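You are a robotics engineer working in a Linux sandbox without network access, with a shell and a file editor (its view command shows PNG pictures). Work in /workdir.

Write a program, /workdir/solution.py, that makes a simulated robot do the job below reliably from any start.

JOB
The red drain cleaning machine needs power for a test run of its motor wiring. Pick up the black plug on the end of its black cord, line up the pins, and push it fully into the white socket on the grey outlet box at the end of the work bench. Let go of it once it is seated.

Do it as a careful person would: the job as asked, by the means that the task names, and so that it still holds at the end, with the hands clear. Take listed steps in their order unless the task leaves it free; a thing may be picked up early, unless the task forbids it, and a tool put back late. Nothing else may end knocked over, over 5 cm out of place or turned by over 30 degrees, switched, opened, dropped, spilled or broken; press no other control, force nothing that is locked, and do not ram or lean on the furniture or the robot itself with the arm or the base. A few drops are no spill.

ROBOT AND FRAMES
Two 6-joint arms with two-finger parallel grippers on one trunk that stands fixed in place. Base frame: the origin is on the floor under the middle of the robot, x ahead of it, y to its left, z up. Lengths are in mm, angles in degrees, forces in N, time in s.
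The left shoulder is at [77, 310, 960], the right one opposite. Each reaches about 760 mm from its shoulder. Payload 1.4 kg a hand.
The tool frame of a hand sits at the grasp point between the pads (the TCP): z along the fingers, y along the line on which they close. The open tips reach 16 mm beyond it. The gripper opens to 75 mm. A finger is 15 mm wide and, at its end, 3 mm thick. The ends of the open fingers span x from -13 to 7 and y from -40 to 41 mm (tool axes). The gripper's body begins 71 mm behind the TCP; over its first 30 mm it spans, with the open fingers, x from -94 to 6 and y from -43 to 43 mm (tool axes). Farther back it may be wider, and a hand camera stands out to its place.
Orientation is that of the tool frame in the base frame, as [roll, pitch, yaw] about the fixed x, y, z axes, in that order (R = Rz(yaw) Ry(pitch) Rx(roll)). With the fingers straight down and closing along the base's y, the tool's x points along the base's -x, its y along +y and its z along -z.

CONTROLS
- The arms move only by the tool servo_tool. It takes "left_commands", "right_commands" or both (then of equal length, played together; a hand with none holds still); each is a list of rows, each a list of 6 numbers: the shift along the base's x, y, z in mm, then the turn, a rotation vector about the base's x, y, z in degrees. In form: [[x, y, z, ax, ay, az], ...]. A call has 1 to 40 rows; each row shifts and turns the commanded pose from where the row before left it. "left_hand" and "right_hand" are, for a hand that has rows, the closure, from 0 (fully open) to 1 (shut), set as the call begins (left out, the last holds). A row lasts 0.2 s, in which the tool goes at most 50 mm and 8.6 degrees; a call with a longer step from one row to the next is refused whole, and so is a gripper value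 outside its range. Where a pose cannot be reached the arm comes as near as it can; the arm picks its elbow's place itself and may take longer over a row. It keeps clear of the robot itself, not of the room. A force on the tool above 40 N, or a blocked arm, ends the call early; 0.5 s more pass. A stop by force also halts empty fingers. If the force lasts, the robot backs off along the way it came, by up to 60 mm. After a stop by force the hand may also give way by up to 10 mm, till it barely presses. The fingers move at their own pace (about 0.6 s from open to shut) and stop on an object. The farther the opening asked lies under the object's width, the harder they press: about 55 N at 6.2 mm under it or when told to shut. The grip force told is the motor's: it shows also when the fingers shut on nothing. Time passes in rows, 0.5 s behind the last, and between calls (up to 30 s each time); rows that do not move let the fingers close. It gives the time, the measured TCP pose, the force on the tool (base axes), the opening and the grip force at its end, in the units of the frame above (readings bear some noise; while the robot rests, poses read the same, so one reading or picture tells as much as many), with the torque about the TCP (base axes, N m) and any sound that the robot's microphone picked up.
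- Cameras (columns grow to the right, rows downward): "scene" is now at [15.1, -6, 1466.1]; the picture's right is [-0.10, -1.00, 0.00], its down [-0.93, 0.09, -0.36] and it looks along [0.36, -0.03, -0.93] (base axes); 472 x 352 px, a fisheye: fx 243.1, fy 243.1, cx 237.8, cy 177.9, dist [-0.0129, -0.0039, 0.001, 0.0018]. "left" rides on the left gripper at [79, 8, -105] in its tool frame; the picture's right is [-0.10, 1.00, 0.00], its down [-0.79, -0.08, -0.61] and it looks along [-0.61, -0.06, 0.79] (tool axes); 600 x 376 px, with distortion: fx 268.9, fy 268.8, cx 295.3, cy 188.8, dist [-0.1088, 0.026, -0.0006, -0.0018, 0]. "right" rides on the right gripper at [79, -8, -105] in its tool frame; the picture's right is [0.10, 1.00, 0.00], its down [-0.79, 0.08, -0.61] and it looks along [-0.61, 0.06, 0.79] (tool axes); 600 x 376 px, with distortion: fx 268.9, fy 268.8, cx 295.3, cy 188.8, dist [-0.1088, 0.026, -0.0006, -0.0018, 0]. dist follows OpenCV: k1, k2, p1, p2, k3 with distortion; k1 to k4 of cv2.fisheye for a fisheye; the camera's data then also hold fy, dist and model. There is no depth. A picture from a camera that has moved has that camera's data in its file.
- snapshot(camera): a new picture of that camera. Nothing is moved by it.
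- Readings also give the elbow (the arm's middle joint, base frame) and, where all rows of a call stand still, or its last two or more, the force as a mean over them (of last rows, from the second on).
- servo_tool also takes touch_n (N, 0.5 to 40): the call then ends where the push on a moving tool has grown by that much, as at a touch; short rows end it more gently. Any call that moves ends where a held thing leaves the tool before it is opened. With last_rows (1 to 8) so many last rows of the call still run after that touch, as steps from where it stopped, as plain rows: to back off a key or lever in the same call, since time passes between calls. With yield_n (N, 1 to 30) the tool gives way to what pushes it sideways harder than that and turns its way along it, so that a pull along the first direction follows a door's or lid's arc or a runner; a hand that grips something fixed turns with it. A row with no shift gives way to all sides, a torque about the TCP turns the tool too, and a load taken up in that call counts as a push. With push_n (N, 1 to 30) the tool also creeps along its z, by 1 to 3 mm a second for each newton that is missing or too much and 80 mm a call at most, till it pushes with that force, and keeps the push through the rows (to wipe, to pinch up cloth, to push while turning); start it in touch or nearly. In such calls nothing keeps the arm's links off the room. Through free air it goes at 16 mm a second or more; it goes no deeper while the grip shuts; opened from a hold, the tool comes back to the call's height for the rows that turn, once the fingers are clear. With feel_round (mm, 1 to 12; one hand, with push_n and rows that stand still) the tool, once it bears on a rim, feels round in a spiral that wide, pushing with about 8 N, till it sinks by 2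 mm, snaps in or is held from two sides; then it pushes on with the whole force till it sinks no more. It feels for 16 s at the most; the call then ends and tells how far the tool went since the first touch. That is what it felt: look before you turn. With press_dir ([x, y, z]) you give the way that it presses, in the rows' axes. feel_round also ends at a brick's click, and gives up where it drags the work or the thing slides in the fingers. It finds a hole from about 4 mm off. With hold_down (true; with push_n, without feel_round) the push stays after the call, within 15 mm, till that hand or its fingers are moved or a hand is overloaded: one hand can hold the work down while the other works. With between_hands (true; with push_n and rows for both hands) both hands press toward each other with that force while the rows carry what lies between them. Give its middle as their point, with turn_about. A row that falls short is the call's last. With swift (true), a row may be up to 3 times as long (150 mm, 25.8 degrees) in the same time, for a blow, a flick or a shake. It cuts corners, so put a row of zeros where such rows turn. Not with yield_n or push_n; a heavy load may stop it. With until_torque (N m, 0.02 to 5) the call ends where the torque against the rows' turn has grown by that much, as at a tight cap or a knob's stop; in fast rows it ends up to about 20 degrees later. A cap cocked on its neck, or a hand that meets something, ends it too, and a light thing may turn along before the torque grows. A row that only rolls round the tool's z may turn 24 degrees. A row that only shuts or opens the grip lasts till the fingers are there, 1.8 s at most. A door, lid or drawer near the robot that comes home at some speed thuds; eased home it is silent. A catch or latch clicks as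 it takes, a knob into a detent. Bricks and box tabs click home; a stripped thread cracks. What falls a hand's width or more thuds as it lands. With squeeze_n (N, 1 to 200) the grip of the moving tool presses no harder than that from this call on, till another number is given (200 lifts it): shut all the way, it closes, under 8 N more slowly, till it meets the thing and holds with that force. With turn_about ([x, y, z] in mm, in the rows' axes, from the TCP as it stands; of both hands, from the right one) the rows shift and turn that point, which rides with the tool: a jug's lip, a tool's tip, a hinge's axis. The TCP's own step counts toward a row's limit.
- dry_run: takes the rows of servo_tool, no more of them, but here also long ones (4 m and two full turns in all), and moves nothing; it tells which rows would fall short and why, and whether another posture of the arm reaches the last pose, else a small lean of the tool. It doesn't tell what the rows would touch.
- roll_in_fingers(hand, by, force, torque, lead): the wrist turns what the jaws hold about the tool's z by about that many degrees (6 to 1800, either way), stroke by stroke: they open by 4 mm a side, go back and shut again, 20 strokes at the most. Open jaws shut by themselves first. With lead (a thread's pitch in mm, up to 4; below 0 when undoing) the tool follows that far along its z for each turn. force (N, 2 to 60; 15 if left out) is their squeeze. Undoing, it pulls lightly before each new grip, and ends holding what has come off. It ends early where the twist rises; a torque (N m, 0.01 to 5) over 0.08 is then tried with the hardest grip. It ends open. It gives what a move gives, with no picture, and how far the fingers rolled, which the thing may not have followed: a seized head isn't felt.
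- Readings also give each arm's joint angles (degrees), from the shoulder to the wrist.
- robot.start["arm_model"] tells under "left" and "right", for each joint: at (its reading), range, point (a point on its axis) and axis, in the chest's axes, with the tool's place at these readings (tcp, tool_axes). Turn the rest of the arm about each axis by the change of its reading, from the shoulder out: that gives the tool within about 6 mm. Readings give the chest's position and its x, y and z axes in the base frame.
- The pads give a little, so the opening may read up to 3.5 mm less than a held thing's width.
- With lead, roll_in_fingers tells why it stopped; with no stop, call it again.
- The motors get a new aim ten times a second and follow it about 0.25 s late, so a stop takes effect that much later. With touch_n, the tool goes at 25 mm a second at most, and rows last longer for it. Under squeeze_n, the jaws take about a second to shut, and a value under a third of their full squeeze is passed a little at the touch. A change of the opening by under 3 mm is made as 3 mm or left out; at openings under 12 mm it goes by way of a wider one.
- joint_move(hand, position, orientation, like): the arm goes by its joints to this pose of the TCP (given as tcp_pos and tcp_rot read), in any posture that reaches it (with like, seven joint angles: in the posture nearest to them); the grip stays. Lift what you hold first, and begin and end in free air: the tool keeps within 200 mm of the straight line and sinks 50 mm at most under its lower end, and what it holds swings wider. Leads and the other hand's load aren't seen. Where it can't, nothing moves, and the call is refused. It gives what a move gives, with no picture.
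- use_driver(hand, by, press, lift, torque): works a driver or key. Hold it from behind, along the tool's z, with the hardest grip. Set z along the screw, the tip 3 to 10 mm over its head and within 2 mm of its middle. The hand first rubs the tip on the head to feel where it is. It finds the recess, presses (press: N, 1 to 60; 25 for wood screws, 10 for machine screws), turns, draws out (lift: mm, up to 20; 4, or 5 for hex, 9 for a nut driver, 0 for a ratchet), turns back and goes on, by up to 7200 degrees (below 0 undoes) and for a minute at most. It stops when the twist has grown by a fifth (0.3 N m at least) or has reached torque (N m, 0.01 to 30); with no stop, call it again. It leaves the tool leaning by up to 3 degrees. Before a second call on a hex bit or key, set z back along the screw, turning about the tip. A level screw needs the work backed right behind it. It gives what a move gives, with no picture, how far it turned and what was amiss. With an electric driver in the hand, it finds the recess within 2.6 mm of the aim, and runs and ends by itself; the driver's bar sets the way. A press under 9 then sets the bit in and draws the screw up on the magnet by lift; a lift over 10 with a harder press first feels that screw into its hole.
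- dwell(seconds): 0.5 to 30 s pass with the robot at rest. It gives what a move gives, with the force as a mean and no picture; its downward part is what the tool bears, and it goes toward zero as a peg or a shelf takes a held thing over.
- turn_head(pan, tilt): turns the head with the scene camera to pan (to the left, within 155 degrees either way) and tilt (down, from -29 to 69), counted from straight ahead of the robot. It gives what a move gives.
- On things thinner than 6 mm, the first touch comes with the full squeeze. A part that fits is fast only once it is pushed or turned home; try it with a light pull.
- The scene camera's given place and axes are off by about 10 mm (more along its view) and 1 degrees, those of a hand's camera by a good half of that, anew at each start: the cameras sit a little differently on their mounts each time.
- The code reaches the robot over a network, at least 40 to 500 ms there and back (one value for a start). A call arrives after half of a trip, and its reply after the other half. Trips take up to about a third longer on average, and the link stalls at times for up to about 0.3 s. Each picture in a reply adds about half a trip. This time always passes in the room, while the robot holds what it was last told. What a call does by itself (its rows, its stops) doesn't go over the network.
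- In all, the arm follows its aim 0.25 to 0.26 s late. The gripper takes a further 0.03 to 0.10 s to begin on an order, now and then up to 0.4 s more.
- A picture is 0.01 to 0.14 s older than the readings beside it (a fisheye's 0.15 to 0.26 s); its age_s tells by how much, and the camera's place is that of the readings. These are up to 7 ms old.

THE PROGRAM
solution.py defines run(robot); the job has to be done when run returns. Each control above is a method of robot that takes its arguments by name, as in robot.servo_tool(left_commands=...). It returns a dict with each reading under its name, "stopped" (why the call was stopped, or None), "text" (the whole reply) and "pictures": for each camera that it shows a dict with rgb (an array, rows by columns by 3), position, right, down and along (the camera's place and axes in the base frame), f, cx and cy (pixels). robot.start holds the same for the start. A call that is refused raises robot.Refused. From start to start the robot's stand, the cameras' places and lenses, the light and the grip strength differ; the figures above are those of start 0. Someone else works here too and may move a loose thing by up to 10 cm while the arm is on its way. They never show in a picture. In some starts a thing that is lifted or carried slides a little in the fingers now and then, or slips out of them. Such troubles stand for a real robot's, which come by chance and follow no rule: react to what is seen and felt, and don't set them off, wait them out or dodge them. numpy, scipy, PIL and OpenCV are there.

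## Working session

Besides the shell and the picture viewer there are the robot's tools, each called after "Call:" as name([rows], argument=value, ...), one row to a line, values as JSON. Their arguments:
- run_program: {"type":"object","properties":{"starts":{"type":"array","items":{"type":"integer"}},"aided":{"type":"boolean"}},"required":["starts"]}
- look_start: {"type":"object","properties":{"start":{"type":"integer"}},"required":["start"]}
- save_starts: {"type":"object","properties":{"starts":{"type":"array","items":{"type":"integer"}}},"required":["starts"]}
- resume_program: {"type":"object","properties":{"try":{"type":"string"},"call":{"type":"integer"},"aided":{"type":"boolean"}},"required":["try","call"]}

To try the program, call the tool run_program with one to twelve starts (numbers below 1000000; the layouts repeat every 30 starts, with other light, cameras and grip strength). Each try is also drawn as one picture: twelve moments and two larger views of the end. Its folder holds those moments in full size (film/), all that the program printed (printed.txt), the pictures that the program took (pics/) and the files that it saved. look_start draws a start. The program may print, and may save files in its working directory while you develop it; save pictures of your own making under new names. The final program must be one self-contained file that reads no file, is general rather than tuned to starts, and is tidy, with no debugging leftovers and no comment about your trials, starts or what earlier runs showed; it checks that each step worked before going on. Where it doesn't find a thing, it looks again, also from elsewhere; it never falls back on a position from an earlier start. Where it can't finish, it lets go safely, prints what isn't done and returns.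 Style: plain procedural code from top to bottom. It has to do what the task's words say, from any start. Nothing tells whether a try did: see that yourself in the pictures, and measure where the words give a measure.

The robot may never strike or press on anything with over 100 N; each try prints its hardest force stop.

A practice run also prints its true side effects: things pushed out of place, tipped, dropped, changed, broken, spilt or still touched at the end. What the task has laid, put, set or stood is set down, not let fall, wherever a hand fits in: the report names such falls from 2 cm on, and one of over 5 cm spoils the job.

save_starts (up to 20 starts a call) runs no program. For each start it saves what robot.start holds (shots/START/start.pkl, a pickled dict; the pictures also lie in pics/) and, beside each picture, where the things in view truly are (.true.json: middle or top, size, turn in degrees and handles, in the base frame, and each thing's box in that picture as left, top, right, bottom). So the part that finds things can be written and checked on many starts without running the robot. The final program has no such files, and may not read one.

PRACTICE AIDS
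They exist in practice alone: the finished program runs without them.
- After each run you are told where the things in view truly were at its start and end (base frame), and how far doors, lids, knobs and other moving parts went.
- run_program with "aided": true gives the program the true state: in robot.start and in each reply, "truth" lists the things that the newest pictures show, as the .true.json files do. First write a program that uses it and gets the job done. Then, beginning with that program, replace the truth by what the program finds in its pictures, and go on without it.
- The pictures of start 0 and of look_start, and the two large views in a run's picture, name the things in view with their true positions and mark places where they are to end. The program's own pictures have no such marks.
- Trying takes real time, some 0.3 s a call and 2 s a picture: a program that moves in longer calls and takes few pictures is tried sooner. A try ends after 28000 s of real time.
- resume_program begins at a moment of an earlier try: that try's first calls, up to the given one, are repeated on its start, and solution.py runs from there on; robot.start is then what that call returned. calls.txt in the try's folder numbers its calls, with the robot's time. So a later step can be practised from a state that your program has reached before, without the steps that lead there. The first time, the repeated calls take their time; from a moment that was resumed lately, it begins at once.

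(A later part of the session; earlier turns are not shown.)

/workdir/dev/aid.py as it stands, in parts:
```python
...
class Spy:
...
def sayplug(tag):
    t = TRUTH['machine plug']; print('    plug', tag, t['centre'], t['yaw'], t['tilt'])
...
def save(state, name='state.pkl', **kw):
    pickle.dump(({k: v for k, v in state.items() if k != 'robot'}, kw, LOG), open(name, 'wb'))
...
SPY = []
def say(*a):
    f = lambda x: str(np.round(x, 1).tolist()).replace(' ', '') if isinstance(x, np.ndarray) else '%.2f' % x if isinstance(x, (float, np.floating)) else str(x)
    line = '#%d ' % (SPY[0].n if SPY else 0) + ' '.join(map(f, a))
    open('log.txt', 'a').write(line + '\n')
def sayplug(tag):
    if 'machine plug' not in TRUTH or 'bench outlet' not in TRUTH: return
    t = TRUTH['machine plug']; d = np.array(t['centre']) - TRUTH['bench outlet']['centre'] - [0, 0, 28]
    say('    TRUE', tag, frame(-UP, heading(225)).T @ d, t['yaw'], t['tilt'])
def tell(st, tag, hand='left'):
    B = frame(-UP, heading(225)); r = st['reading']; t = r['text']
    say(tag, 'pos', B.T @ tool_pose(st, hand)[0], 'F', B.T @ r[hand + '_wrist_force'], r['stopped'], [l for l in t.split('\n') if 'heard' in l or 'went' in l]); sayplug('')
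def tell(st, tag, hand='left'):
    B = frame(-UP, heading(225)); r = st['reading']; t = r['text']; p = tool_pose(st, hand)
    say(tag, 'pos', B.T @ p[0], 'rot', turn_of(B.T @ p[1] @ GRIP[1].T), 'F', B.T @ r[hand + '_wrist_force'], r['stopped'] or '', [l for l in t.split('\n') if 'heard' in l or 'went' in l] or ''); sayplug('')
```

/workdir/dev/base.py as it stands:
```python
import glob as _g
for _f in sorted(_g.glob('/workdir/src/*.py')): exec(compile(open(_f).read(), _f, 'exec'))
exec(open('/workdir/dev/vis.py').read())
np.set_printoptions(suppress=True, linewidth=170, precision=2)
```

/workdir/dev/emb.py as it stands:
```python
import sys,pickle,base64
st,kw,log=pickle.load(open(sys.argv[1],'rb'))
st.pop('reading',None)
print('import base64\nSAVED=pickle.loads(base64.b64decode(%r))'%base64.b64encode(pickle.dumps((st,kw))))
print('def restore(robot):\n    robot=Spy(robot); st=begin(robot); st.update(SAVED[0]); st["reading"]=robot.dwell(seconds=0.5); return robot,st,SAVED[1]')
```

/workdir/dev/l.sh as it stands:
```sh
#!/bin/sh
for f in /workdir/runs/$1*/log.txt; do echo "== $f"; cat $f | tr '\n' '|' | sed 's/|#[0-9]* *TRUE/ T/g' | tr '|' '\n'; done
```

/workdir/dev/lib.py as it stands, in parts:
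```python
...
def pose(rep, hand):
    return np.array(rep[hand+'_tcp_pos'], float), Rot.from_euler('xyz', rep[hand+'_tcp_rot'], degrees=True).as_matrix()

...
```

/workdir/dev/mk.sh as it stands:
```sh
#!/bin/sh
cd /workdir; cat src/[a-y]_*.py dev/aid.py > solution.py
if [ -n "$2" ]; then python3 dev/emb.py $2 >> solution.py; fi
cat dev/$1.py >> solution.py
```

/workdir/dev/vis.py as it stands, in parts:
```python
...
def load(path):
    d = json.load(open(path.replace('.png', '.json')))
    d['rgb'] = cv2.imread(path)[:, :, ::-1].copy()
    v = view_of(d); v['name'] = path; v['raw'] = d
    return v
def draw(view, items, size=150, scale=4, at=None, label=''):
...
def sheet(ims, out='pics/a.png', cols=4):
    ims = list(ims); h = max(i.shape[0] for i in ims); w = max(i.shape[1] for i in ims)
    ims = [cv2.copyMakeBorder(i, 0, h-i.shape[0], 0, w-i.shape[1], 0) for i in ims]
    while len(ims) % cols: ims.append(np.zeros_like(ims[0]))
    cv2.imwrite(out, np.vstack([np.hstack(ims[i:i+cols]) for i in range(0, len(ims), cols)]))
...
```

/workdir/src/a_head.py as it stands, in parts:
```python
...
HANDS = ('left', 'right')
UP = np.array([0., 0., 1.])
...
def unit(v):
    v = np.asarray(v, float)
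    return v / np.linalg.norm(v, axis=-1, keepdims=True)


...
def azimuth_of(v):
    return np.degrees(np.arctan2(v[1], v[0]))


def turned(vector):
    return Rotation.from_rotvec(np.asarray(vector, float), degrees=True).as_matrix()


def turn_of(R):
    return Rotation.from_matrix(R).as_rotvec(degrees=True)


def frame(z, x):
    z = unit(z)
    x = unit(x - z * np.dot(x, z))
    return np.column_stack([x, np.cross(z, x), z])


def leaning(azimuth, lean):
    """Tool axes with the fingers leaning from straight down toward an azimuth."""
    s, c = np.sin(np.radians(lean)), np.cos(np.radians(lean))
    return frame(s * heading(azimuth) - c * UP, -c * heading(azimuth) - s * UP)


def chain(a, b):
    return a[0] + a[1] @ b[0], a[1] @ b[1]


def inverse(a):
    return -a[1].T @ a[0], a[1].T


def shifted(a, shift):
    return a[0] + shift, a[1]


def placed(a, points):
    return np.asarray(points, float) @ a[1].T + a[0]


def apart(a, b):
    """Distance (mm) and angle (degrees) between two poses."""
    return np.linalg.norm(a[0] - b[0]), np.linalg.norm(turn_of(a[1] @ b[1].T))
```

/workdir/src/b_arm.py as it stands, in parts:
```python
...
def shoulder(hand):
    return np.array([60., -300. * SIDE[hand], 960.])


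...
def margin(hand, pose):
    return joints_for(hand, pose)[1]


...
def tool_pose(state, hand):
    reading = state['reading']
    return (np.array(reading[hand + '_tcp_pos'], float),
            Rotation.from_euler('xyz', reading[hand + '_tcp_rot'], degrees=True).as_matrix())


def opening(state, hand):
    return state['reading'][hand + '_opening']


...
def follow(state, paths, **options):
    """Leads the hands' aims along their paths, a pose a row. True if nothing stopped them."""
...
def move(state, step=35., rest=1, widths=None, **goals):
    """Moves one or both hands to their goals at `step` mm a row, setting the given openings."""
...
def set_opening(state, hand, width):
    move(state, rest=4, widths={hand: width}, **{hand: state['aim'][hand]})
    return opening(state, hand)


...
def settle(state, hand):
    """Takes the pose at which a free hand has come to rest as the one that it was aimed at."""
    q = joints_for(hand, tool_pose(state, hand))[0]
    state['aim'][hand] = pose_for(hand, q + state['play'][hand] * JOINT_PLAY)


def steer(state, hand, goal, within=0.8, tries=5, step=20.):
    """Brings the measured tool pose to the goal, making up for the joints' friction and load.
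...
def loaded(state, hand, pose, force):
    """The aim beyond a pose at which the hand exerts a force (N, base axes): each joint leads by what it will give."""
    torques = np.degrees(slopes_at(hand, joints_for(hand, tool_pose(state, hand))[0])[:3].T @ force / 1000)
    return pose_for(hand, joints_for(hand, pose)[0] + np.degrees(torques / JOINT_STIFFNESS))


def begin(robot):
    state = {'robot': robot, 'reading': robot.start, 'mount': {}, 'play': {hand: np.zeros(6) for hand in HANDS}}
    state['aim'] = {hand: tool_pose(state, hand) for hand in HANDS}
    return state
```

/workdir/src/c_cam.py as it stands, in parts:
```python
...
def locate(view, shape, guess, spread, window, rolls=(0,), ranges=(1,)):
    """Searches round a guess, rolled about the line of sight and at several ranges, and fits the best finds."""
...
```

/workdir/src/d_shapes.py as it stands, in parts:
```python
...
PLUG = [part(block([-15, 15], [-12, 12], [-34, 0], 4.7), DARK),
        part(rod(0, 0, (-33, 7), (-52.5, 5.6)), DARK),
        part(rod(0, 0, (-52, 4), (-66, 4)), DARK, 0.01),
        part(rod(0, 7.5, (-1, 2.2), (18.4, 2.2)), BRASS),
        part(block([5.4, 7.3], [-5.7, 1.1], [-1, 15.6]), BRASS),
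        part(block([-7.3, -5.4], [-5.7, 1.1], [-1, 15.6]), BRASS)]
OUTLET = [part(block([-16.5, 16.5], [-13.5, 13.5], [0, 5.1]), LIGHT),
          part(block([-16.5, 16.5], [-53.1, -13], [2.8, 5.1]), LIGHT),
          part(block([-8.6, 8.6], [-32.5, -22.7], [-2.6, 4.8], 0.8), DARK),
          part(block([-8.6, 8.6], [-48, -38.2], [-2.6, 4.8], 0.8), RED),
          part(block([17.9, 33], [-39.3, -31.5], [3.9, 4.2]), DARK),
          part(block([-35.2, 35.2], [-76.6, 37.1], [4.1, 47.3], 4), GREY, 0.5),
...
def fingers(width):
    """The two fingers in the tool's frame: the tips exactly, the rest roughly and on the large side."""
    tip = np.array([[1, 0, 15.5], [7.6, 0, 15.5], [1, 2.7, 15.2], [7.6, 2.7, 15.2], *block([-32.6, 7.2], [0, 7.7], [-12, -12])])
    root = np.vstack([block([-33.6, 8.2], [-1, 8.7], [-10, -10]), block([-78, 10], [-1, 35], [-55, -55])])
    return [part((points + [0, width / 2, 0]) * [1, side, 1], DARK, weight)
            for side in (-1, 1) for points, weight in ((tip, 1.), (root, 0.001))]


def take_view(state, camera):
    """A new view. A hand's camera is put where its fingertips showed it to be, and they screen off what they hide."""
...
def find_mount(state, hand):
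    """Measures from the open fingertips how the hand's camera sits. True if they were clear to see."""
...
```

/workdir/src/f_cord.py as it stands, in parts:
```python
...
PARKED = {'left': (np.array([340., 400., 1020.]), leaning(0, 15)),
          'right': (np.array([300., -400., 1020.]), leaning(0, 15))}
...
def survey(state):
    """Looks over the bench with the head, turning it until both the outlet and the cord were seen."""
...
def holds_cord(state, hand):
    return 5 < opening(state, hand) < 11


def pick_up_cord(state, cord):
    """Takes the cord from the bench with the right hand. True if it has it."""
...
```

```bash
cd /workdir; cat > src/g_plug.py <<'E'
# ---------------------------------------------------------------- taking the plug
# Places are given in frames like the outlet's: x to the bench's end, y away from the buttons, z down.

GRIP_LEAN = 64.         # degrees between the left fingers and the pins: clear of both the cord and the bench
GRIP = (np.array([0., 0., -21.]), turned([GRIP_LEAN, 0, 0]) @ turned([0, 0, 90]))    # the left tool in the plug's frame


def pose_by(origin, place, turn, lean, roll=0.):
    """A tool pose at a place in a frame, leaning `turn` degrees to the left of its negative x."""
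    return placed(origin, place), leaning(azimuth_of(-origin[1][:, 0]) + turn, lean) @ turned([0, 0, roll])


def backed(pose, distance):
    return shifted(pose, -distance * pose[1][:, 2])


def holds_plug(state):
    return 26 < opening(state, 'left') < 32


def hang_plug(state, outlet):
    """Raises the cord so that it arches from the right hand and the plug hangs free. True if the hand still has it."""
    for place, turn, lean in (([-120, 80, -250], 10, 70), ([-85, 80, -285], 20, 105)):
        if holds_cord(state, 'right'):
            move(state, step=15, right=pose_by(outlet, place, turn, lean))
    return holds_cord(state, 'right')


def find_hanging_plug(state):
    """Looks for the hanging plug with the left hand, from several places if need be. Its pose, or None."""
    tool = tool_pose(state, 'right')
    arch = (tool[0], frame(-UP, -tool[1][:, 2]))
    guess = chain(arch, (np.array([-95., -25., 70.]), turned([0, 0, 8]) @ turned([0, 40, 0])))
    for place, lean in (([-110, 150, 70], 68), ([-110, 140, 130], 78), ([-110, 200, 50], 55)):
        move(state, left=pose_by(arch, place, -95, lean), widths={'left': 66}, rest=2)
        plug, share = locate(take_view(state, 'left'), PLUG, guess, [60, 50, 60, 5, 30, 6], 130,
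                             range(-40, 41, 10), (0.85, 1, 1.15))
        say('hanging', share, placed(inverse(arch), plug[0]), turn_of(arch[1].T @ plug[1]), margin('left', chain(plug, GRIP)))
        if share > 0.55:
            return plug
    return None


def offer_plug(state, outlet):
    """Has the right hand bring the hanging plug to where the left one can take it. Its pose, or None."""
    for _ in range(3):
        plug = find_hanging_plug(state)
        if plug is None:
            return None
        short = max(8 - margin('left', chain(plug, GRIP)), 0)
        low = max(outlet[0][2] + 130 - plug[0][2], 0)
        if short == 0 and low == 0:
            return plug
        nearer = unit((shoulder('left') - plug[0]) * [1, 1, 0]) * min(2 * short + 15, 60) * (short > 0)
        move(state, step=12, right=shifted(state['aim']['right'], nearer + UP * min(low + 20, 60) * (low > 0)))
    return None


def plug_in_hand(view, tool, guess):
    """The plug's pose in the left tool's frame; None if it isn't seen there in a grip that will do."""
    plug, share = locate(view, PLUG, chain(tool, guess), [3, 6, 6, 8, 3, 3], 20, ranges=(0.95, 1, 1.05))
    held = chain(inverse(tool), plug)
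    distance, angle = apart(inverse(held), GRIP)
    tips = placed(inverse(held), [7.6, 0, 15.5])[2]
    say('held', share, inverse(held)[0] - GRIP[0], turn_of(chain(GRIP, held)[1]), tips)
    return held if share > 0.45 and distance < 12 and angle < 15 and tips < -1 else None


def take_plug(state, outlet):
    """Closes the left hand on the hanging plug's sides. The plug's pose in the tool's frame, or None."""
    plug = offer_plug(state, outlet)
    if plug is None:
        return None
    for distance in (90, 40, 12, 0):
        goal = backed(chain(plug, GRIP), distance)
        if not (margin('left', goal) > 1 and move(state, step=20, left=goal)
                and steer(state, 'left', goal, within=1 + distance / 10, tries=3)):
            return None
        if distance:
            plug, share = locate(take_view(state, 'left'), PLUG, plug, [10, 10, 10, 3, 6, 4], 30, (-5, 0, 5), (0.95, 1, 1.05))
            say('approach', distance, share, placed(inverse(outlet), plug[0]), turn_of(outlet[1].T @ plug[1]))
            if share < 0.45:
                return None
    set_opening(state, 'left', 0)
    sayplug(opening(state, 'left'))
    if not holds_plug(state):
        return None
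    return plug_in_hand(take_view(state, 'left'), tool_pose(state, 'left'), inverse(GRIP))


E
cat > src/h_socket.py <<'E'
# ---------------------------------------------------------------- plugging in
# Each arm is a little off from its readings, so `outlets` keeps the outlet's pose as each hand sees it.

# The way to the outlet: the plug's place and turn, and the right hand's place, turn, lean and roll.
# The right hand leads the cord behind the box and ends looking at the socket.
CARRY = ((([-110, 40, -180], [0, 15, 0]), ([-30, -100, -250], 0, 90)),
         (([0, 60, -120], [0, 0, 0]), ([10, -140, -160], 10, 75)),
         (([0, 60, -65], [-8, 0, 0]), ([20, -120, -70], 25, 45, -25)))
PUSH = (2, 4, 7, 10, 13, 16, 19, 21, 21, 21, 18, 15, 12, 9, 6, 3, 0, 0)     # N, row by row


def holding_at(outlet, held, place, turn=(0, 0, 0)):
    """The left tool's pose that brings the plug's face to a place by the outlet."""
    return chain(chain(outlet, (np.array(place, float), turned(turn))), inverse(held))


def carry_plug(state, outlets, held, stages=CARRY):
    """Moves both hands through the stages. False as soon as the left hand has lost the plug or is stopped."""
    for left, right in stages:
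        goals = {'left': holding_at(outlets['left'], held, *left), 'right': pose_by(outlets['right'], *right)}
        if not any(holds_plug(state) and move(state, step=15, **goals) for _ in range(2)):
            return False
    return holds_plug(state)


def find_outlet(view, outlets, hand, window):
    seen, share = locate(view, OUTLET, outlets[hand], [15, 15, 15, 4, 4, 4], window, (-4, 0, 4), (0.9, 0.95, 1, 1.05, 1.1))
    say('  box', hand, share, seen[0], turn_of(outlets[hand][1].T @ seen[1]))
    if share > 0.42:
        outlets[hand] = seen
    return share > 0.42


def look_from_side(state, outlets, held, spread):
    """Corrects by the right camera where the outlet lies for the left hand. True if plug and outlet were seen."""
    in_left = chain(tool_pose(state, 'left'), held)
    plug = chain(inverse(outlets['left']), in_left)
    view = take_view(state, 'right')
    own = view['screens']
    view['screens'] = own + [(piece, chain(outlets['right'], plug)) for piece in PLUG[:2]]
    if not find_outlet(view, outlets, 'right', 50):
        return False
    guess = chain(outlets['right'], plug)
    view['screens'] = own + [(finger, chain(guess, inverse(held))) for finger in fingers(opening(state, 'left'))]
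    seen, share = locate(view, PLUG if plug[0][2] < -18 else PLUG[:3], guess, spread, 12)
    say('  side', share, plug[0], '->', chain(inverse(outlets['right']), seen)[0], turn_of(outlets['right'][1].T @ seen[1]))
    sayplug('')
    if share > 0.45:
        outlets['left'] = chain(chain(in_left, inverse(seen)), outlets['right'])
    return share > 0.45


def lined_up(state, outlets, held, aside, within):
    plug = chain(inverse(outlets['left']), chain(tool_pose(state, 'left'), held))
    return np.linalg.norm(plug[0][:2] - aside) < within and np.linalg.norm(turn_of(plug[1])) < 2.5


def line_up(state, outlets, held):
    """Brings the pins to just over their holes. The plug's pose in the tool's frame, or None.

    The left camera judges all but the distance well; the right one, looking from the side, adds that.
    """
    for height in (45, 30, 30, 30, 30):
        goal = holding_at(outlets['left'], held, [0, 0, -height])
        if not ((height < 45 or move(state, step=10, left=goal)) and steer(state, 'left', goal, within=1.2, tries=3, step=10)):
            return None
        view, tool = take_view(state, 'left'), tool_pose(state, 'left')
        held = plug_in_hand(view, tool, held)
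        if held is None or not holds_plug(state):
            return None
        view['screens'] += [(piece, chain(tool, held)) for piece in PLUG[:2]]
        seen = find_outlet(view, outlets, 'left', 30) and look_from_side(state, outlets, held, [0.7, 6, 1.5, 4, 1, 2])
        if seen and height < 45 and lined_up(state, outlets, held, (0, 0), 2.5):
            return held
    return None


def push_home(state, outlets, held, aside):
    """Lowers the pins into the socket, pushes straight down and pulls lightly. True if the plug stays in."""
    for _ in range(4):
        steer(state, 'left', holding_at(outlets['left'], held, [*aside, -7]), within=0.6, tries=3, step=8)
        if not (holds_plug(state) and look_from_side(state, outlets, held, [0.5, 2, 1.5, 1.5, 1, 1])):
            return False
        if lined_up(state, outlets, held, aside, 1.2):
            break
    steer(state, 'left', holding_at(outlets['left'], held, [*aside, -1]), within=0.6, tries=2, step=5)
    if not lined_up(state, outlets, held, aside, 3):
        return False
    tell(state, 'down')
    follow(state, {'left': [loaded(state, 'left', state['aim']['left'], -force * UP) for force in PUSH]})
    tell(state, 'pushed')
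    rest, height = state['aim']['left'], tool_pose(state, 'left')[0][2]
    move(state, step=10, rest=2, left=loaded(state, 'left', rest, 3.5 * UP))
    tell(state, 'pulled')
    fast = holds_plug(state) and tool_pose(state, 'left')[0][2] < height + 8
    return fast and move(state, step=10, left=rest)


def seat_plug(state, outlets, held):
    """Lines the plug up and pushes it home, feeling round the spot if it won't go. True if it is fast."""
    if not find_outlet(take_view(state, 'left'), outlets, 'left', 70):
        return False
    for aside in ((0, 0), (0, 0), (0, 1.8), (0, -1.8), (1.8, 0), (-1.8, 0)):
        held = line_up(state, outlets, held)
        if held is None:
            return False
        if push_home(state, outlets, held, aside):
            return True
    return False


def release_plug(state):
    """Opens the left hand without a jerk and draws it straight back."""
    settle(state, 'left')
    move(state, step=10, left=tool_pose(state, 'left'))
    set_opening(state, 'left', 60)
    move(state, step=12, left=shifted(backed(state['aim']['left'], 60), 20 * UP))


E
cat > dev/e18.py <<'E'
def run(robot):
    robot = Spy(robot); st = begin(robot); SPY.append(robot)
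    move(st, **PARKED)
    say([find_mount(st, h) for h in HANDS])
    outlet, cord = survey(st)
    if not pick_up_cord(st, cord) or not hang_plug(st, outlet): return
    held = take_plug(st, outlet)
    if held is None: return
    outlets = {h: outlet for h in HANDS}
    say('carry', carry_plug(st, outlets, held)); take_view(st, 'scene')
    save(st, outlets=outlets, held=held)
    if not seat_plug(st, outlets, held): return
    look_from_side(st, dict(outlets), held, [0.5, 2, 1.5, 1.5, 1, 1])
    save(st, 'state2.pkl', outlets=outlets, held=held)
    set_opening(st, 'left', 60); tell(st, 'open')
    move(st, step=12, left=shifted(backed(st['aim']['left'], 60), 20 * UP)); take_view(st, 'left'); take_view(st, 'right')
    move(st, step=10, right=pose_by(outlets['right'], [-5, -130, 25], 25, 40, -10)); take_view(st, 'scene'); tell(st, 'low', 'right')
    set_opening(st, 'right', 35)
    move(st, step=15, right=shifted(backed(st['aim']['right'], 60), 60 * UP)); take_view(st, 'left'); take_view(st, 'right')
    move(st, **PARKED); take_view(st, 'scene'); sayplug('end')
E
dev/mk.sh e18
```

```text
(no output)
```

Call:
run_program(starts=[0,3,6], aided=true)

```text
start 0: the program ran to its end; ended at 82 s after 64 calls; force stops 0; side effects: mains plug is still touched; mains cord is still touched; picture: runs/030_start0/film.png
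truly, at the start (base frame, mm): machine plug middle [641.0, 82.0, 772.0], turned 135.0 degrees; bench outlet middle [585.0, -129.0, 806.0], turned -135.0 degrees; outlet test button middle [605.0, -149.0, 808.0], slid to -0.0 (shut 0.0, open 2.0); outlet reset button middle [616.0, -160.0, 808.0], slid to -0.0 (shut 0.0, open 2.0)
truly, at the end (base frame, mm): machine plug middle [586.0, -127.0, 865.0], turned -129.0 degrees; bench outlet middle [585.0, -129.0, 806.0], turned -135.0 degrees; outlet test button middle [605.0, -149.0, 808.0], slid to -0.0 (shut 0.0, open 2.0); outlet reset button middle [616.0, -160.0, 808.0], slid to -0.0 (shut 0.0, open 2.0); new motor pulley middle [785.0, -226.0, 835.0], turned to 0.0 degrees (shut 0.0, open 360.0); new motor cord locknut middle [780.0, -106.0, 859.0], turned to 0.0 degrees (shut 0.0, open 3.0); new motor box cover middle [801.0, -52.0, 862.0], turned -135.0 degrees; new motor direction switch middle [830.0, -73.0, 909.0], turned to -0.0 degrees (shut -24.0, open 24.0); new motor middle [865.0, -121.0, 838.0], turned -135.0 degrees; new motor hose barb middle [836.0, -27.0, 801.0], turned to -0.0 degrees (shut 0.0, open 3.0); machine cord middle [796.0, 130.0, 907.0]; spanner middle [973.0, 11.0, 764.0], turned -51.0 degrees
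truly, parts that move: outlet test button slides from 0 (shut) to 2 (open) mm: -0 at the start, -0 to -0 on the way, -0 at the end; outlet reset button slides from 0 (shut) to 2 (open) mm: -0 at the start, -0 to -0 on the way, -0 at the end; new motor pulley turns from 0 (shut) to 360 (open) degrees: 0 at the start, 0 to 0 on the way, 0 at the end; new motor hose barb turns from 0 (shut) to 3 (open) degrees: -0 at the start, -0 to -0 on the way, -0 at the end; new motor cord locknut turns from 0 (shut) to 3 (open) degrees: 0 at the start, 0 to 0 on the way, 0 at the end; new motor direction switch turns from -24 (shut) to 24 (open) degrees: -0 at the start, -0 to -0 on the way, -0 at the end

start 3: the program ran to its end; ended at 114 s after 82 calls; force stops 0; side effects: none; picture: runs/030_start3/film.png
truly, at the start (base frame, mm): machine plug middle [605.0, 118.0, 772.0], turned 135.0 degrees; bench outlet middle [549.0, -94.0, 806.0], turned -135.0 degrees; outlet test button middle [569.0, -114.0, 808.0], slid to -0.0 (shut 0.0, open 2.0); outlet reset button middle [581.0, -125.0, 808.0], slid to -0.0 (shut 0.0, open 2.0)
truly, at the end (base frame, mm): machine plug middle [549.0, -94.0, 834.0], turned -133.0 degrees; bench outlet middle [549.0, -94.0, 806.0], turned -135.0 degrees; outlet reset button middle [581.0, -125.0, 808.0], slid to -0.0 (shut 0.0, open 2.0); outlet test button middle [569.0, -114.0, 808.0], slid to -0.0 (shut 0.0, open 2.0)
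truly, parts that move: outlet test button slides from 0 (shut) to 2 (open) mm: -0 at the start, -0 to -0 on the way, -0 at the end; outlet reset button slides from 0 (shut) to 2 (open) mm: -0 at the start, -0 to -0 on the way, -0 at the end; new motor pulley turns from 0 (shut) to 360 (open) degrees: 0 at the start, 0 to 0 on the way, 0 at the end; new motor hose barb turns from 0 (shut) to 3 (open) degrees: -0 at the start, -0 to -0 on the way, -0 at the end; new motor reset button slides from 0 (shut) to 3 (open) mm: -0 at the start, -0 to -0 on the way, -0 at the end; new motor direction switch turns from -24 (shut) to 24 (open) degrees: -0 at the start, -0 to -0 on the way, -0 at the end; new motor cord locknut turns from 0 (shut) to 3 (open) degrees: 0 at the start, 0 to 0 on the way, 0 at the end

start 6: the program ran to its end; ended at 141 s after 80 calls; force stops 0; side effects: none; picture: runs/030_start6/film.png
truly, at the start (base frame, mm): machine plug middle [570.0, 82.0, 772.0], turned 135.0 degrees; bench outlet middle [514.0, -129.0, 806.0], turned -135.0 degrees; outlet test button middle [534.0, -149.0, 808.0], slid to -0.0 (shut 0.0, open 2.0); outlet reset button middle [545.0, -160.0, 808.0], slid to -0.0 (shut 0.0, open 2.0); new motor pulley middle [715.0, -226.0, 835.0], turned to 0.0 degrees (shut 0.0, open 360.0)
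truly, at the end (base frame, mm): machine plug middle [514.0, -129.0, 834.0], turned -134.0 degrees; bench outlet middle [514.0, -129.0, 806.0], turned -135.0 degrees; outlet reset button middle [545.0, -160.0, 808.0], slid to -0.0 (shut 0.0, open 2.0); outlet test button middle [534.0, -149.0, 808.0], slid to -0.0 (shut 0.0, open 2.0)
truly, parts that move: outlet test button slides from 0 (shut) to 2 (open) mm: -0 at the start, -0 to -0 on the way, -0 at the end; outlet reset button slides from 0 (shut) to 2 (open) mm: -0 at the start, -0 to -0 on the way, -0 at the end; new motor pulley turns from 0 (shut) to 360 (open) degrees: 0 at the start, 0 to 0 on the way, 0 at the end; new motor direction switch turns from -24 (shut) to 24 (open) degrees: -0 at the start, -0 to -0 on the way, -0 at the end; new motor reset button slides from 0 (shut) to 3 (open) mm: -0 at the start, -0 to -0 on the way, -0 at the end; new motor hose barb turns from 0 (shut) to 3 (open) degrees: -0 at the start, -0 to -0 on the way, -0 at the end; new motor cord locknut turns from 0 (shut) to 3 (open) degrees: 0 at the start, 0 to 0 on the way, 0 at the end
```

```bash
cd /workdir; dev/l.sh 030
```

```text
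== /workdir/runs/030_start0/log.txt
#3 [np.True_, np.True_]
#9 bench plug 0.78 [8.3,1.4,8.2]
#13 aside -5.00 0.50
#17 cord 7.90
#22 hanging 0.85 [-94.6,-46.9,72.4] [-3.6,42.7,15.9] 8.20
#24 approach 90 0.80 [-191.5,72.3,-168.1] [3.6,42.4,-1.1]
#27 approach 40 0.91 [-186.5,72.0,-167.9] [4.6,42.7,-0.5]
#30 approach 12 0.86 [-186.6,72.1,-168.4] [5.9,42.6,-0.4] T 29.20 [-212.8,92.6,-154.0] -137.00 45
#34 held 0.94 [-1.4,-1.2,-1.0] [-2.8,-0.3,3.2] -8.93
#37 carry True
#39   box left 0.64 [580.5,-137.0,821.6] [1.9,-0.9,-0.0]
#44 held 0.64 [-1.4,-1.5,-0.2] [-2.3,-0.2,1.5] -7.97
#44   box left 0.63 [582.5,-139.9,820.3] [0.6,0.2,-0.0]
#45   box right 0.57 [589.8,-128.9,812.1] [2.1,-0.6,0.9]
#45   side 0.72 [1.5,2.7,-47.0] -> [1.6,6.6,-46.1] [-3.0,-0.0,-1.6] T  [2.1,2.1,-47.0] -133.00 1
#49 held 0.68 [-1.4,-0.3,0.0] [-4.2,-0.1,0.6] -8.16
#49   box left 0.47 [577.8,-136.4,818.7] [-3.3,-0.2,-0.4]
#50   box right 0.59 [589.9,-130.1,811.9] [-1.1,-2.4,-1.0]
#50   side 0.65 [-1.3,-12.0,-35.2] -> [-1.4,-6.2,-35.6] [-0.2,0.5,-0.1] T  [-0.7,-6.4,-34.0] -135.00 3
#54 held 0.71 [-1.4,-1.3,-0.1] [-1.1,-0.3,0.7] -7.70
#54   box left 0.58 [578.1,-135.3,820.8] [-1.7,-0.0,-2.1]
#55   box right 0.54 [589.9,-130.3,812.6] [0.0,0.3,0.2]
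#55   side 0.67 [2.2,-5.6,-27.8] -> [1.8,1.0,-28.7] [0.8,0.5,2.4] T  [2.1,0.7,-28.0] -135.00 3
#59 held 0.69 [-1.8,0.3,1.3] [3.3,0.0,3.3] -5.44
#59   box left 0.41 [575.3,-134.4,820.5] [-3.5,-0.5,0.7]
#63 held 0.70 [-1.2,-1.5,-0.0] [-2.2,-0.3,1.6] -7.81
#63   box left 0.48 [572.9,-134.2,819.8] [-4.7,0.2,-0.1]
#64   box right 0.56 [590.1,-130.3,812.3] [0.1,0.1,0.0]
#64   side 0.69 [-4.0,-7.8,-30.4] -> [-3.5,5.6,-31.3] [-3.8,-0.0,-2.5] T  [-2.1,0.7,-31.0] -129.00 2
== /workdir/runs/030_start3/log.txt
#3 [np.True_, np.True_]
#9 bench plug 0.78 [-1.7,8.5,-3.2]
#12 aside -3.00 0.49
#15 cord 8.10
#20 hanging 0.81 [-91.5,-29.6,73.5] [-6.1,42.5,12.5] 24.11
#22 approach 90 0.86 [-183.5,87.3,-216.4] [2.8,43.2,-4.2]
#25 approach 40 0.87 [-181.7,86.9,-217.8] [3.9,43.1,-4.5]
#30 approach 12 0.86 [-182.1,87.9,-217.9] [4.6,43.0,-3.8] T 29.40 [-190.2,101.1,-215.0] -128.00 44
#36 held 0.84 [-0.9,-0.1,0.4] [-0.9,0.2,2.3] -7.14
#39 carry True
#41   box left 0.68 [546.5,-93.1,804.9] [-1.5,-0.2,3.2]
#46 held 0.79 [-1.6,-0.0,2.9] [-0.1,0.3,0.1] -4.47
#46   box left 0.68 [549.0,-94.5,805.6] [0.2,-0.0,0.0]
#47   box right 0.67 [550.6,-96.4,807.1] [-0.0,-0.1,2.1]
#47   side 0.69 [1.7,1.0,-46.0] -> [1.7,6.3,-47.2] [-4.2,0.6,-1.9] T  [0.7,6.4,-46.0] -131.00 2
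#51 held 0.79 [-1.7,-0.0,2.1] [-1.0,0.3,0.4] -5.49
#51   box left 0.65 [549.6,-96.0,804.7] [-4.4,-0.1,-0.2]
#52   box right 0.65 [550.5,-96.3,807.2] [-0.2,-0.2,-0.2]
#52   side 0.65 [-0.8,-3.7,-29.4] -> [-1.1,1.8,-30.0] [-0.1,0.1,0.5] T  [-0.7,2.1,-29.0] -133.00 3
#56   box right 0.59 [550.4,-94.1,807.2] [1.6,2.6,1.0]
#56   side 0.94 [0.0,-1.7,-9.3] -> [0.1,-1.7,-9.1] [0.4,-0.6,-0.1] T  [-0.7,-2.1,-9.0] -132.00 3
#60   box right 0.56 [550.4,-94.0,807.5] [-0.3,0.3,0.0]
#60   side 0.94 [-0.3,0.9,-5.3] -> [-0.1,1.5,-4.6] [0.1,-0.6,-0.2] T  [-1.4,0.0,-5.0] -133.00 2
#64   box right 0.60 [550.6,-94.1,807.1] [0.3,-0.0,0.1]
#64   side 0.88 [-0.0,-0.8,-7.4] -> [-0.1,-0.8,-7.6] [0.4,-0.1,0.2] T  [-0.7,-2.1,-8.0] -133.00 2
#66 down pos [-322.2,-463.6,-825.7] rot [2.9,-0.5,0.3] F [-0.7,7.9,-2.4]   T  [-0.7,-2.1,-2.0] -133.00 2
#67 pushed pos [-321.7,-462.1,-823.7] rot [2.2,-0.6,0.1] F [0.0,9.1,-4.1]  ['heard: snap'] T  [0.0,0.0,0.0] -133.00 0
#68 pulled pos [-322.0,-462.7,-825.0] rot [2.4,-0.6,0.0] F [-0.1,8.8,-0.5]   T  [0.0,0.0,0.0] -133.00 0
#70   box right 0.57 [550.5,-94.2,807.0] [0.2,0.0,-0.1]
#70   side 0.97 [-0.3,1.9,1.8] -> [-0.4,3.1,0.6] [-0.5,-0.3,1.8] T  [0.0,0.0,0.0] -133.00 0
#71 open pos [-323.7,-461.2,-822.4] rot [1.8,-0.5,-0.1] F [-0.5,8.7,-2.8]   T  [0.0,0.0,0.0] -133.00 0
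#76 low pos [-319.5,-574.9,-813.7] rot [-8.9,24.6,-119.9] F [7.7,5.4,-3.9]   T  [0.0,0.0,0.0] -133.00 0 T end [0.0,0.0,0.0] -133.00 0
== /workdir/runs/030_start6/log.txt
#3 [np.True_, np.True_]
#9 bench plug 0.86 [-1.5,2.5,-4.5]
#12 aside -8.00 0.47
#15 cord 7.70
#20 hanging 0.86 [-84.0,-40.7,58.0] [-2.7,32.7,18.5] 25.13
#22 approach 90 0.81 [-185.6,79.5,-222.5] [1.8,32.4,2.2]
#24 approach 40 0.94 [-182.9,80.1,-222.9] [1.0,32.8,3.4]
#27 approach 12 0.91 [-183.4,81.5,-222.9] [0.2,32.8,3.2] T 29.00 [-198.0,83.4,-221.0] -136.00 35
#33 held 0.82 [1.4,-1.2,0.5] [0.4,-0.9,0.6] -6.75
#36 carry True
#38   box left 0.68 [512.4,-125.7,805.7] [-1.0,-1.0,2.6]
#43 held 0.75 [2.0,-1.9,-0.6] [0.7,-0.6,1.6] -7.85
#43   box left 0.66 [518.2,-126.7,806.5] [0.4,-1.0,-0.5]
#44   box right 0.75 [515.2,-130.8,812.6] [-1.1,-2.3,-2.0]
#44   side 0.77 [3.0,4.6,-43.1] -> [2.7,10.0,-43.4] [-2.7,1.6,1.6] T  [2.1,9.2,-43.0] -135.00 3
#48 held 0.76 [2.0,-1.9,-0.8] [0.3,-0.5,0.6] -8.12
#48   box left 0.52 [517.9,-126.5,805.7] [-2.4,0.1,-0.4]
#49   box right 0.73 [514.8,-130.7,812.8] [-0.0,-0.2,0.0]
#49   side 0.69 [0.4,-8.8,-31.9] -> [0.4,-3.5,-32.4] [0.0,0.0,-0.4] T  [-0.0,-2.8,-31.0] -133.00 2
#53 held 0.76 [1.8,-2.1,-1.1] [-0.4,-0.5,0.9] -8.55
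#53   box left 0.58 [518.0,-126.5,805.5] [-2.1,0.2,0.4]
#54   box right 0.72 [514.9,-131.0,813.0] [-0.1,0.0,-0.1]
#54   side 0.74 [-0.4,-6.3,-28.0] -> [-0.5,-1.2,-28.6] [-0.4,-0.0,0.0] T  [-0.7,-0.7,-27.0] -134.00 1
#58   box right 0.64 [514.8,-130.8,812.8] [0.4,0.3,0.2]
#58   side 0.86 [-1.1,1.4,-6.6] -> [-1.4,-0.3,-7.9] [-0.6,0.3,-0.3] T  [-2.8,1.4,-6.0] -134.00 1
#62   box right 0.61 [514.8,-130.9,812.9] [0.2,0.1,0.1]
#62   side 0.81 [0.5,0.9,-5.8] -> [0.4,0.5,-5.9] [-0.3,-0.2,0.0] T  [-1.4,2.8,-3.0] -134.00 2
#64 down pos [-272.0,-462.8,-829.6] rot [2.7,-2.3,1.9] F [-1.6,0.8,-3.4]   T  [0.0,0.0,-2.0] -134.00 3
#65 pushed pos [-272.0,-462.4,-827.7] rot [2.8,-2.2,1.8] F [-0.5,1.6,-1.9]  ['heard: snap'] T  [0.0,0.0,0.0] -134.00 1
#66 pulled pos [-272.7,-463.7,-829.2] rot [3.0,-2.2,1.7] F [-0.7,0.0,0.2]   T  [0.0,0.0,0.0] -134.00 0
#68   box right 0.62 [514.6,-130.7,813.1] [0.1,-0.0,0.0]
#68   side 0.87 [1.6,-3.4,-3.9] -> [1.7,-3.2,-3.5] [1.0,-0.3,-0.4] T  [0.0,0.0,0.0] -134.00 0
#69 open pos [-273.3,-460.3,-824.1] rot [2.0,-2.3,1.6] F [-1.8,3.2,-2.4]   T  [0.0,0.0,0.0] -134.00 0
#74 low pos [-288.1,-606.7,-822.8] rot [-0.2,29.7,-118.9] F [6.9,4.7,-4.9]   T  [0.0,0.0,0.0] -134.00 0 T end [0.0,0.0,0.0] -134.00 0
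```

```bash
cd /workdir; ls runs/030_start0/pics | grep png | tail -16 | tr '\n' ' '; cat > dev/m13.py <<'E'
exec(open('dev/base.py').read())
ims=[]
for run,k in (('030_start0',3),('030_start3',2),('030_start6',2)):
    st,kw,log=pickle.load(open('runs/%s/state.pkl'%run,'rb')); held=kw['held']
    fs=sorted(glob.glob('runs/%s/pics/*.png'%run)); i=max(i for i,f in enumerate(fs) if 'scene' in f and int(f.split('/')[-1][:3])<60)
    lefts=[f for f in fs[i:] if 'left' in f]; box=kw['outlets']['left']
    for n,f in enumerate(lefts[:k+1]):
        v=load(f); tool=chain(v['camera'],inverse((np.array([79,8,-105.]),Rotation.from_matrix(np.array([[-.1,1,0],[-.79,-.08,-.61],[-.61,-.06,.79]]).T).as_matrix())))
        v['camera']=chain(v['camera'],st['mount']['left']); v['screens']=[(p,tool) for p in fingers(28)]
        p,s2=locate(v,PLUG,chain(tool,held),[3,6,6,8,3,3],20)
        box,sh=locate(v,OUTLET,box,[15,15,15,4,4,4],70,(-4,0,4),(.9,.95,1,1.05,1.1))
        if n in (0,k): ims.append(draw(v,[(OUTLET,box),(PLUG,p)],size=260,scale=2.3,at=(290,120),label='%.2f %.2f'%(sh,s2)))
sheet(ims[::2]+ims[1::2],cols=3)
E
python3 dev/m13.py
```

```text
027_left.png 029_left.png 033_left.png 036_left.png 041_left.png 046_scene.png 047_left.png 053_left.png 054_right.png 059_left.png 060_right.png 064_left.png 065_right.png 070_left.png 075_left.png 076_right.png 
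```

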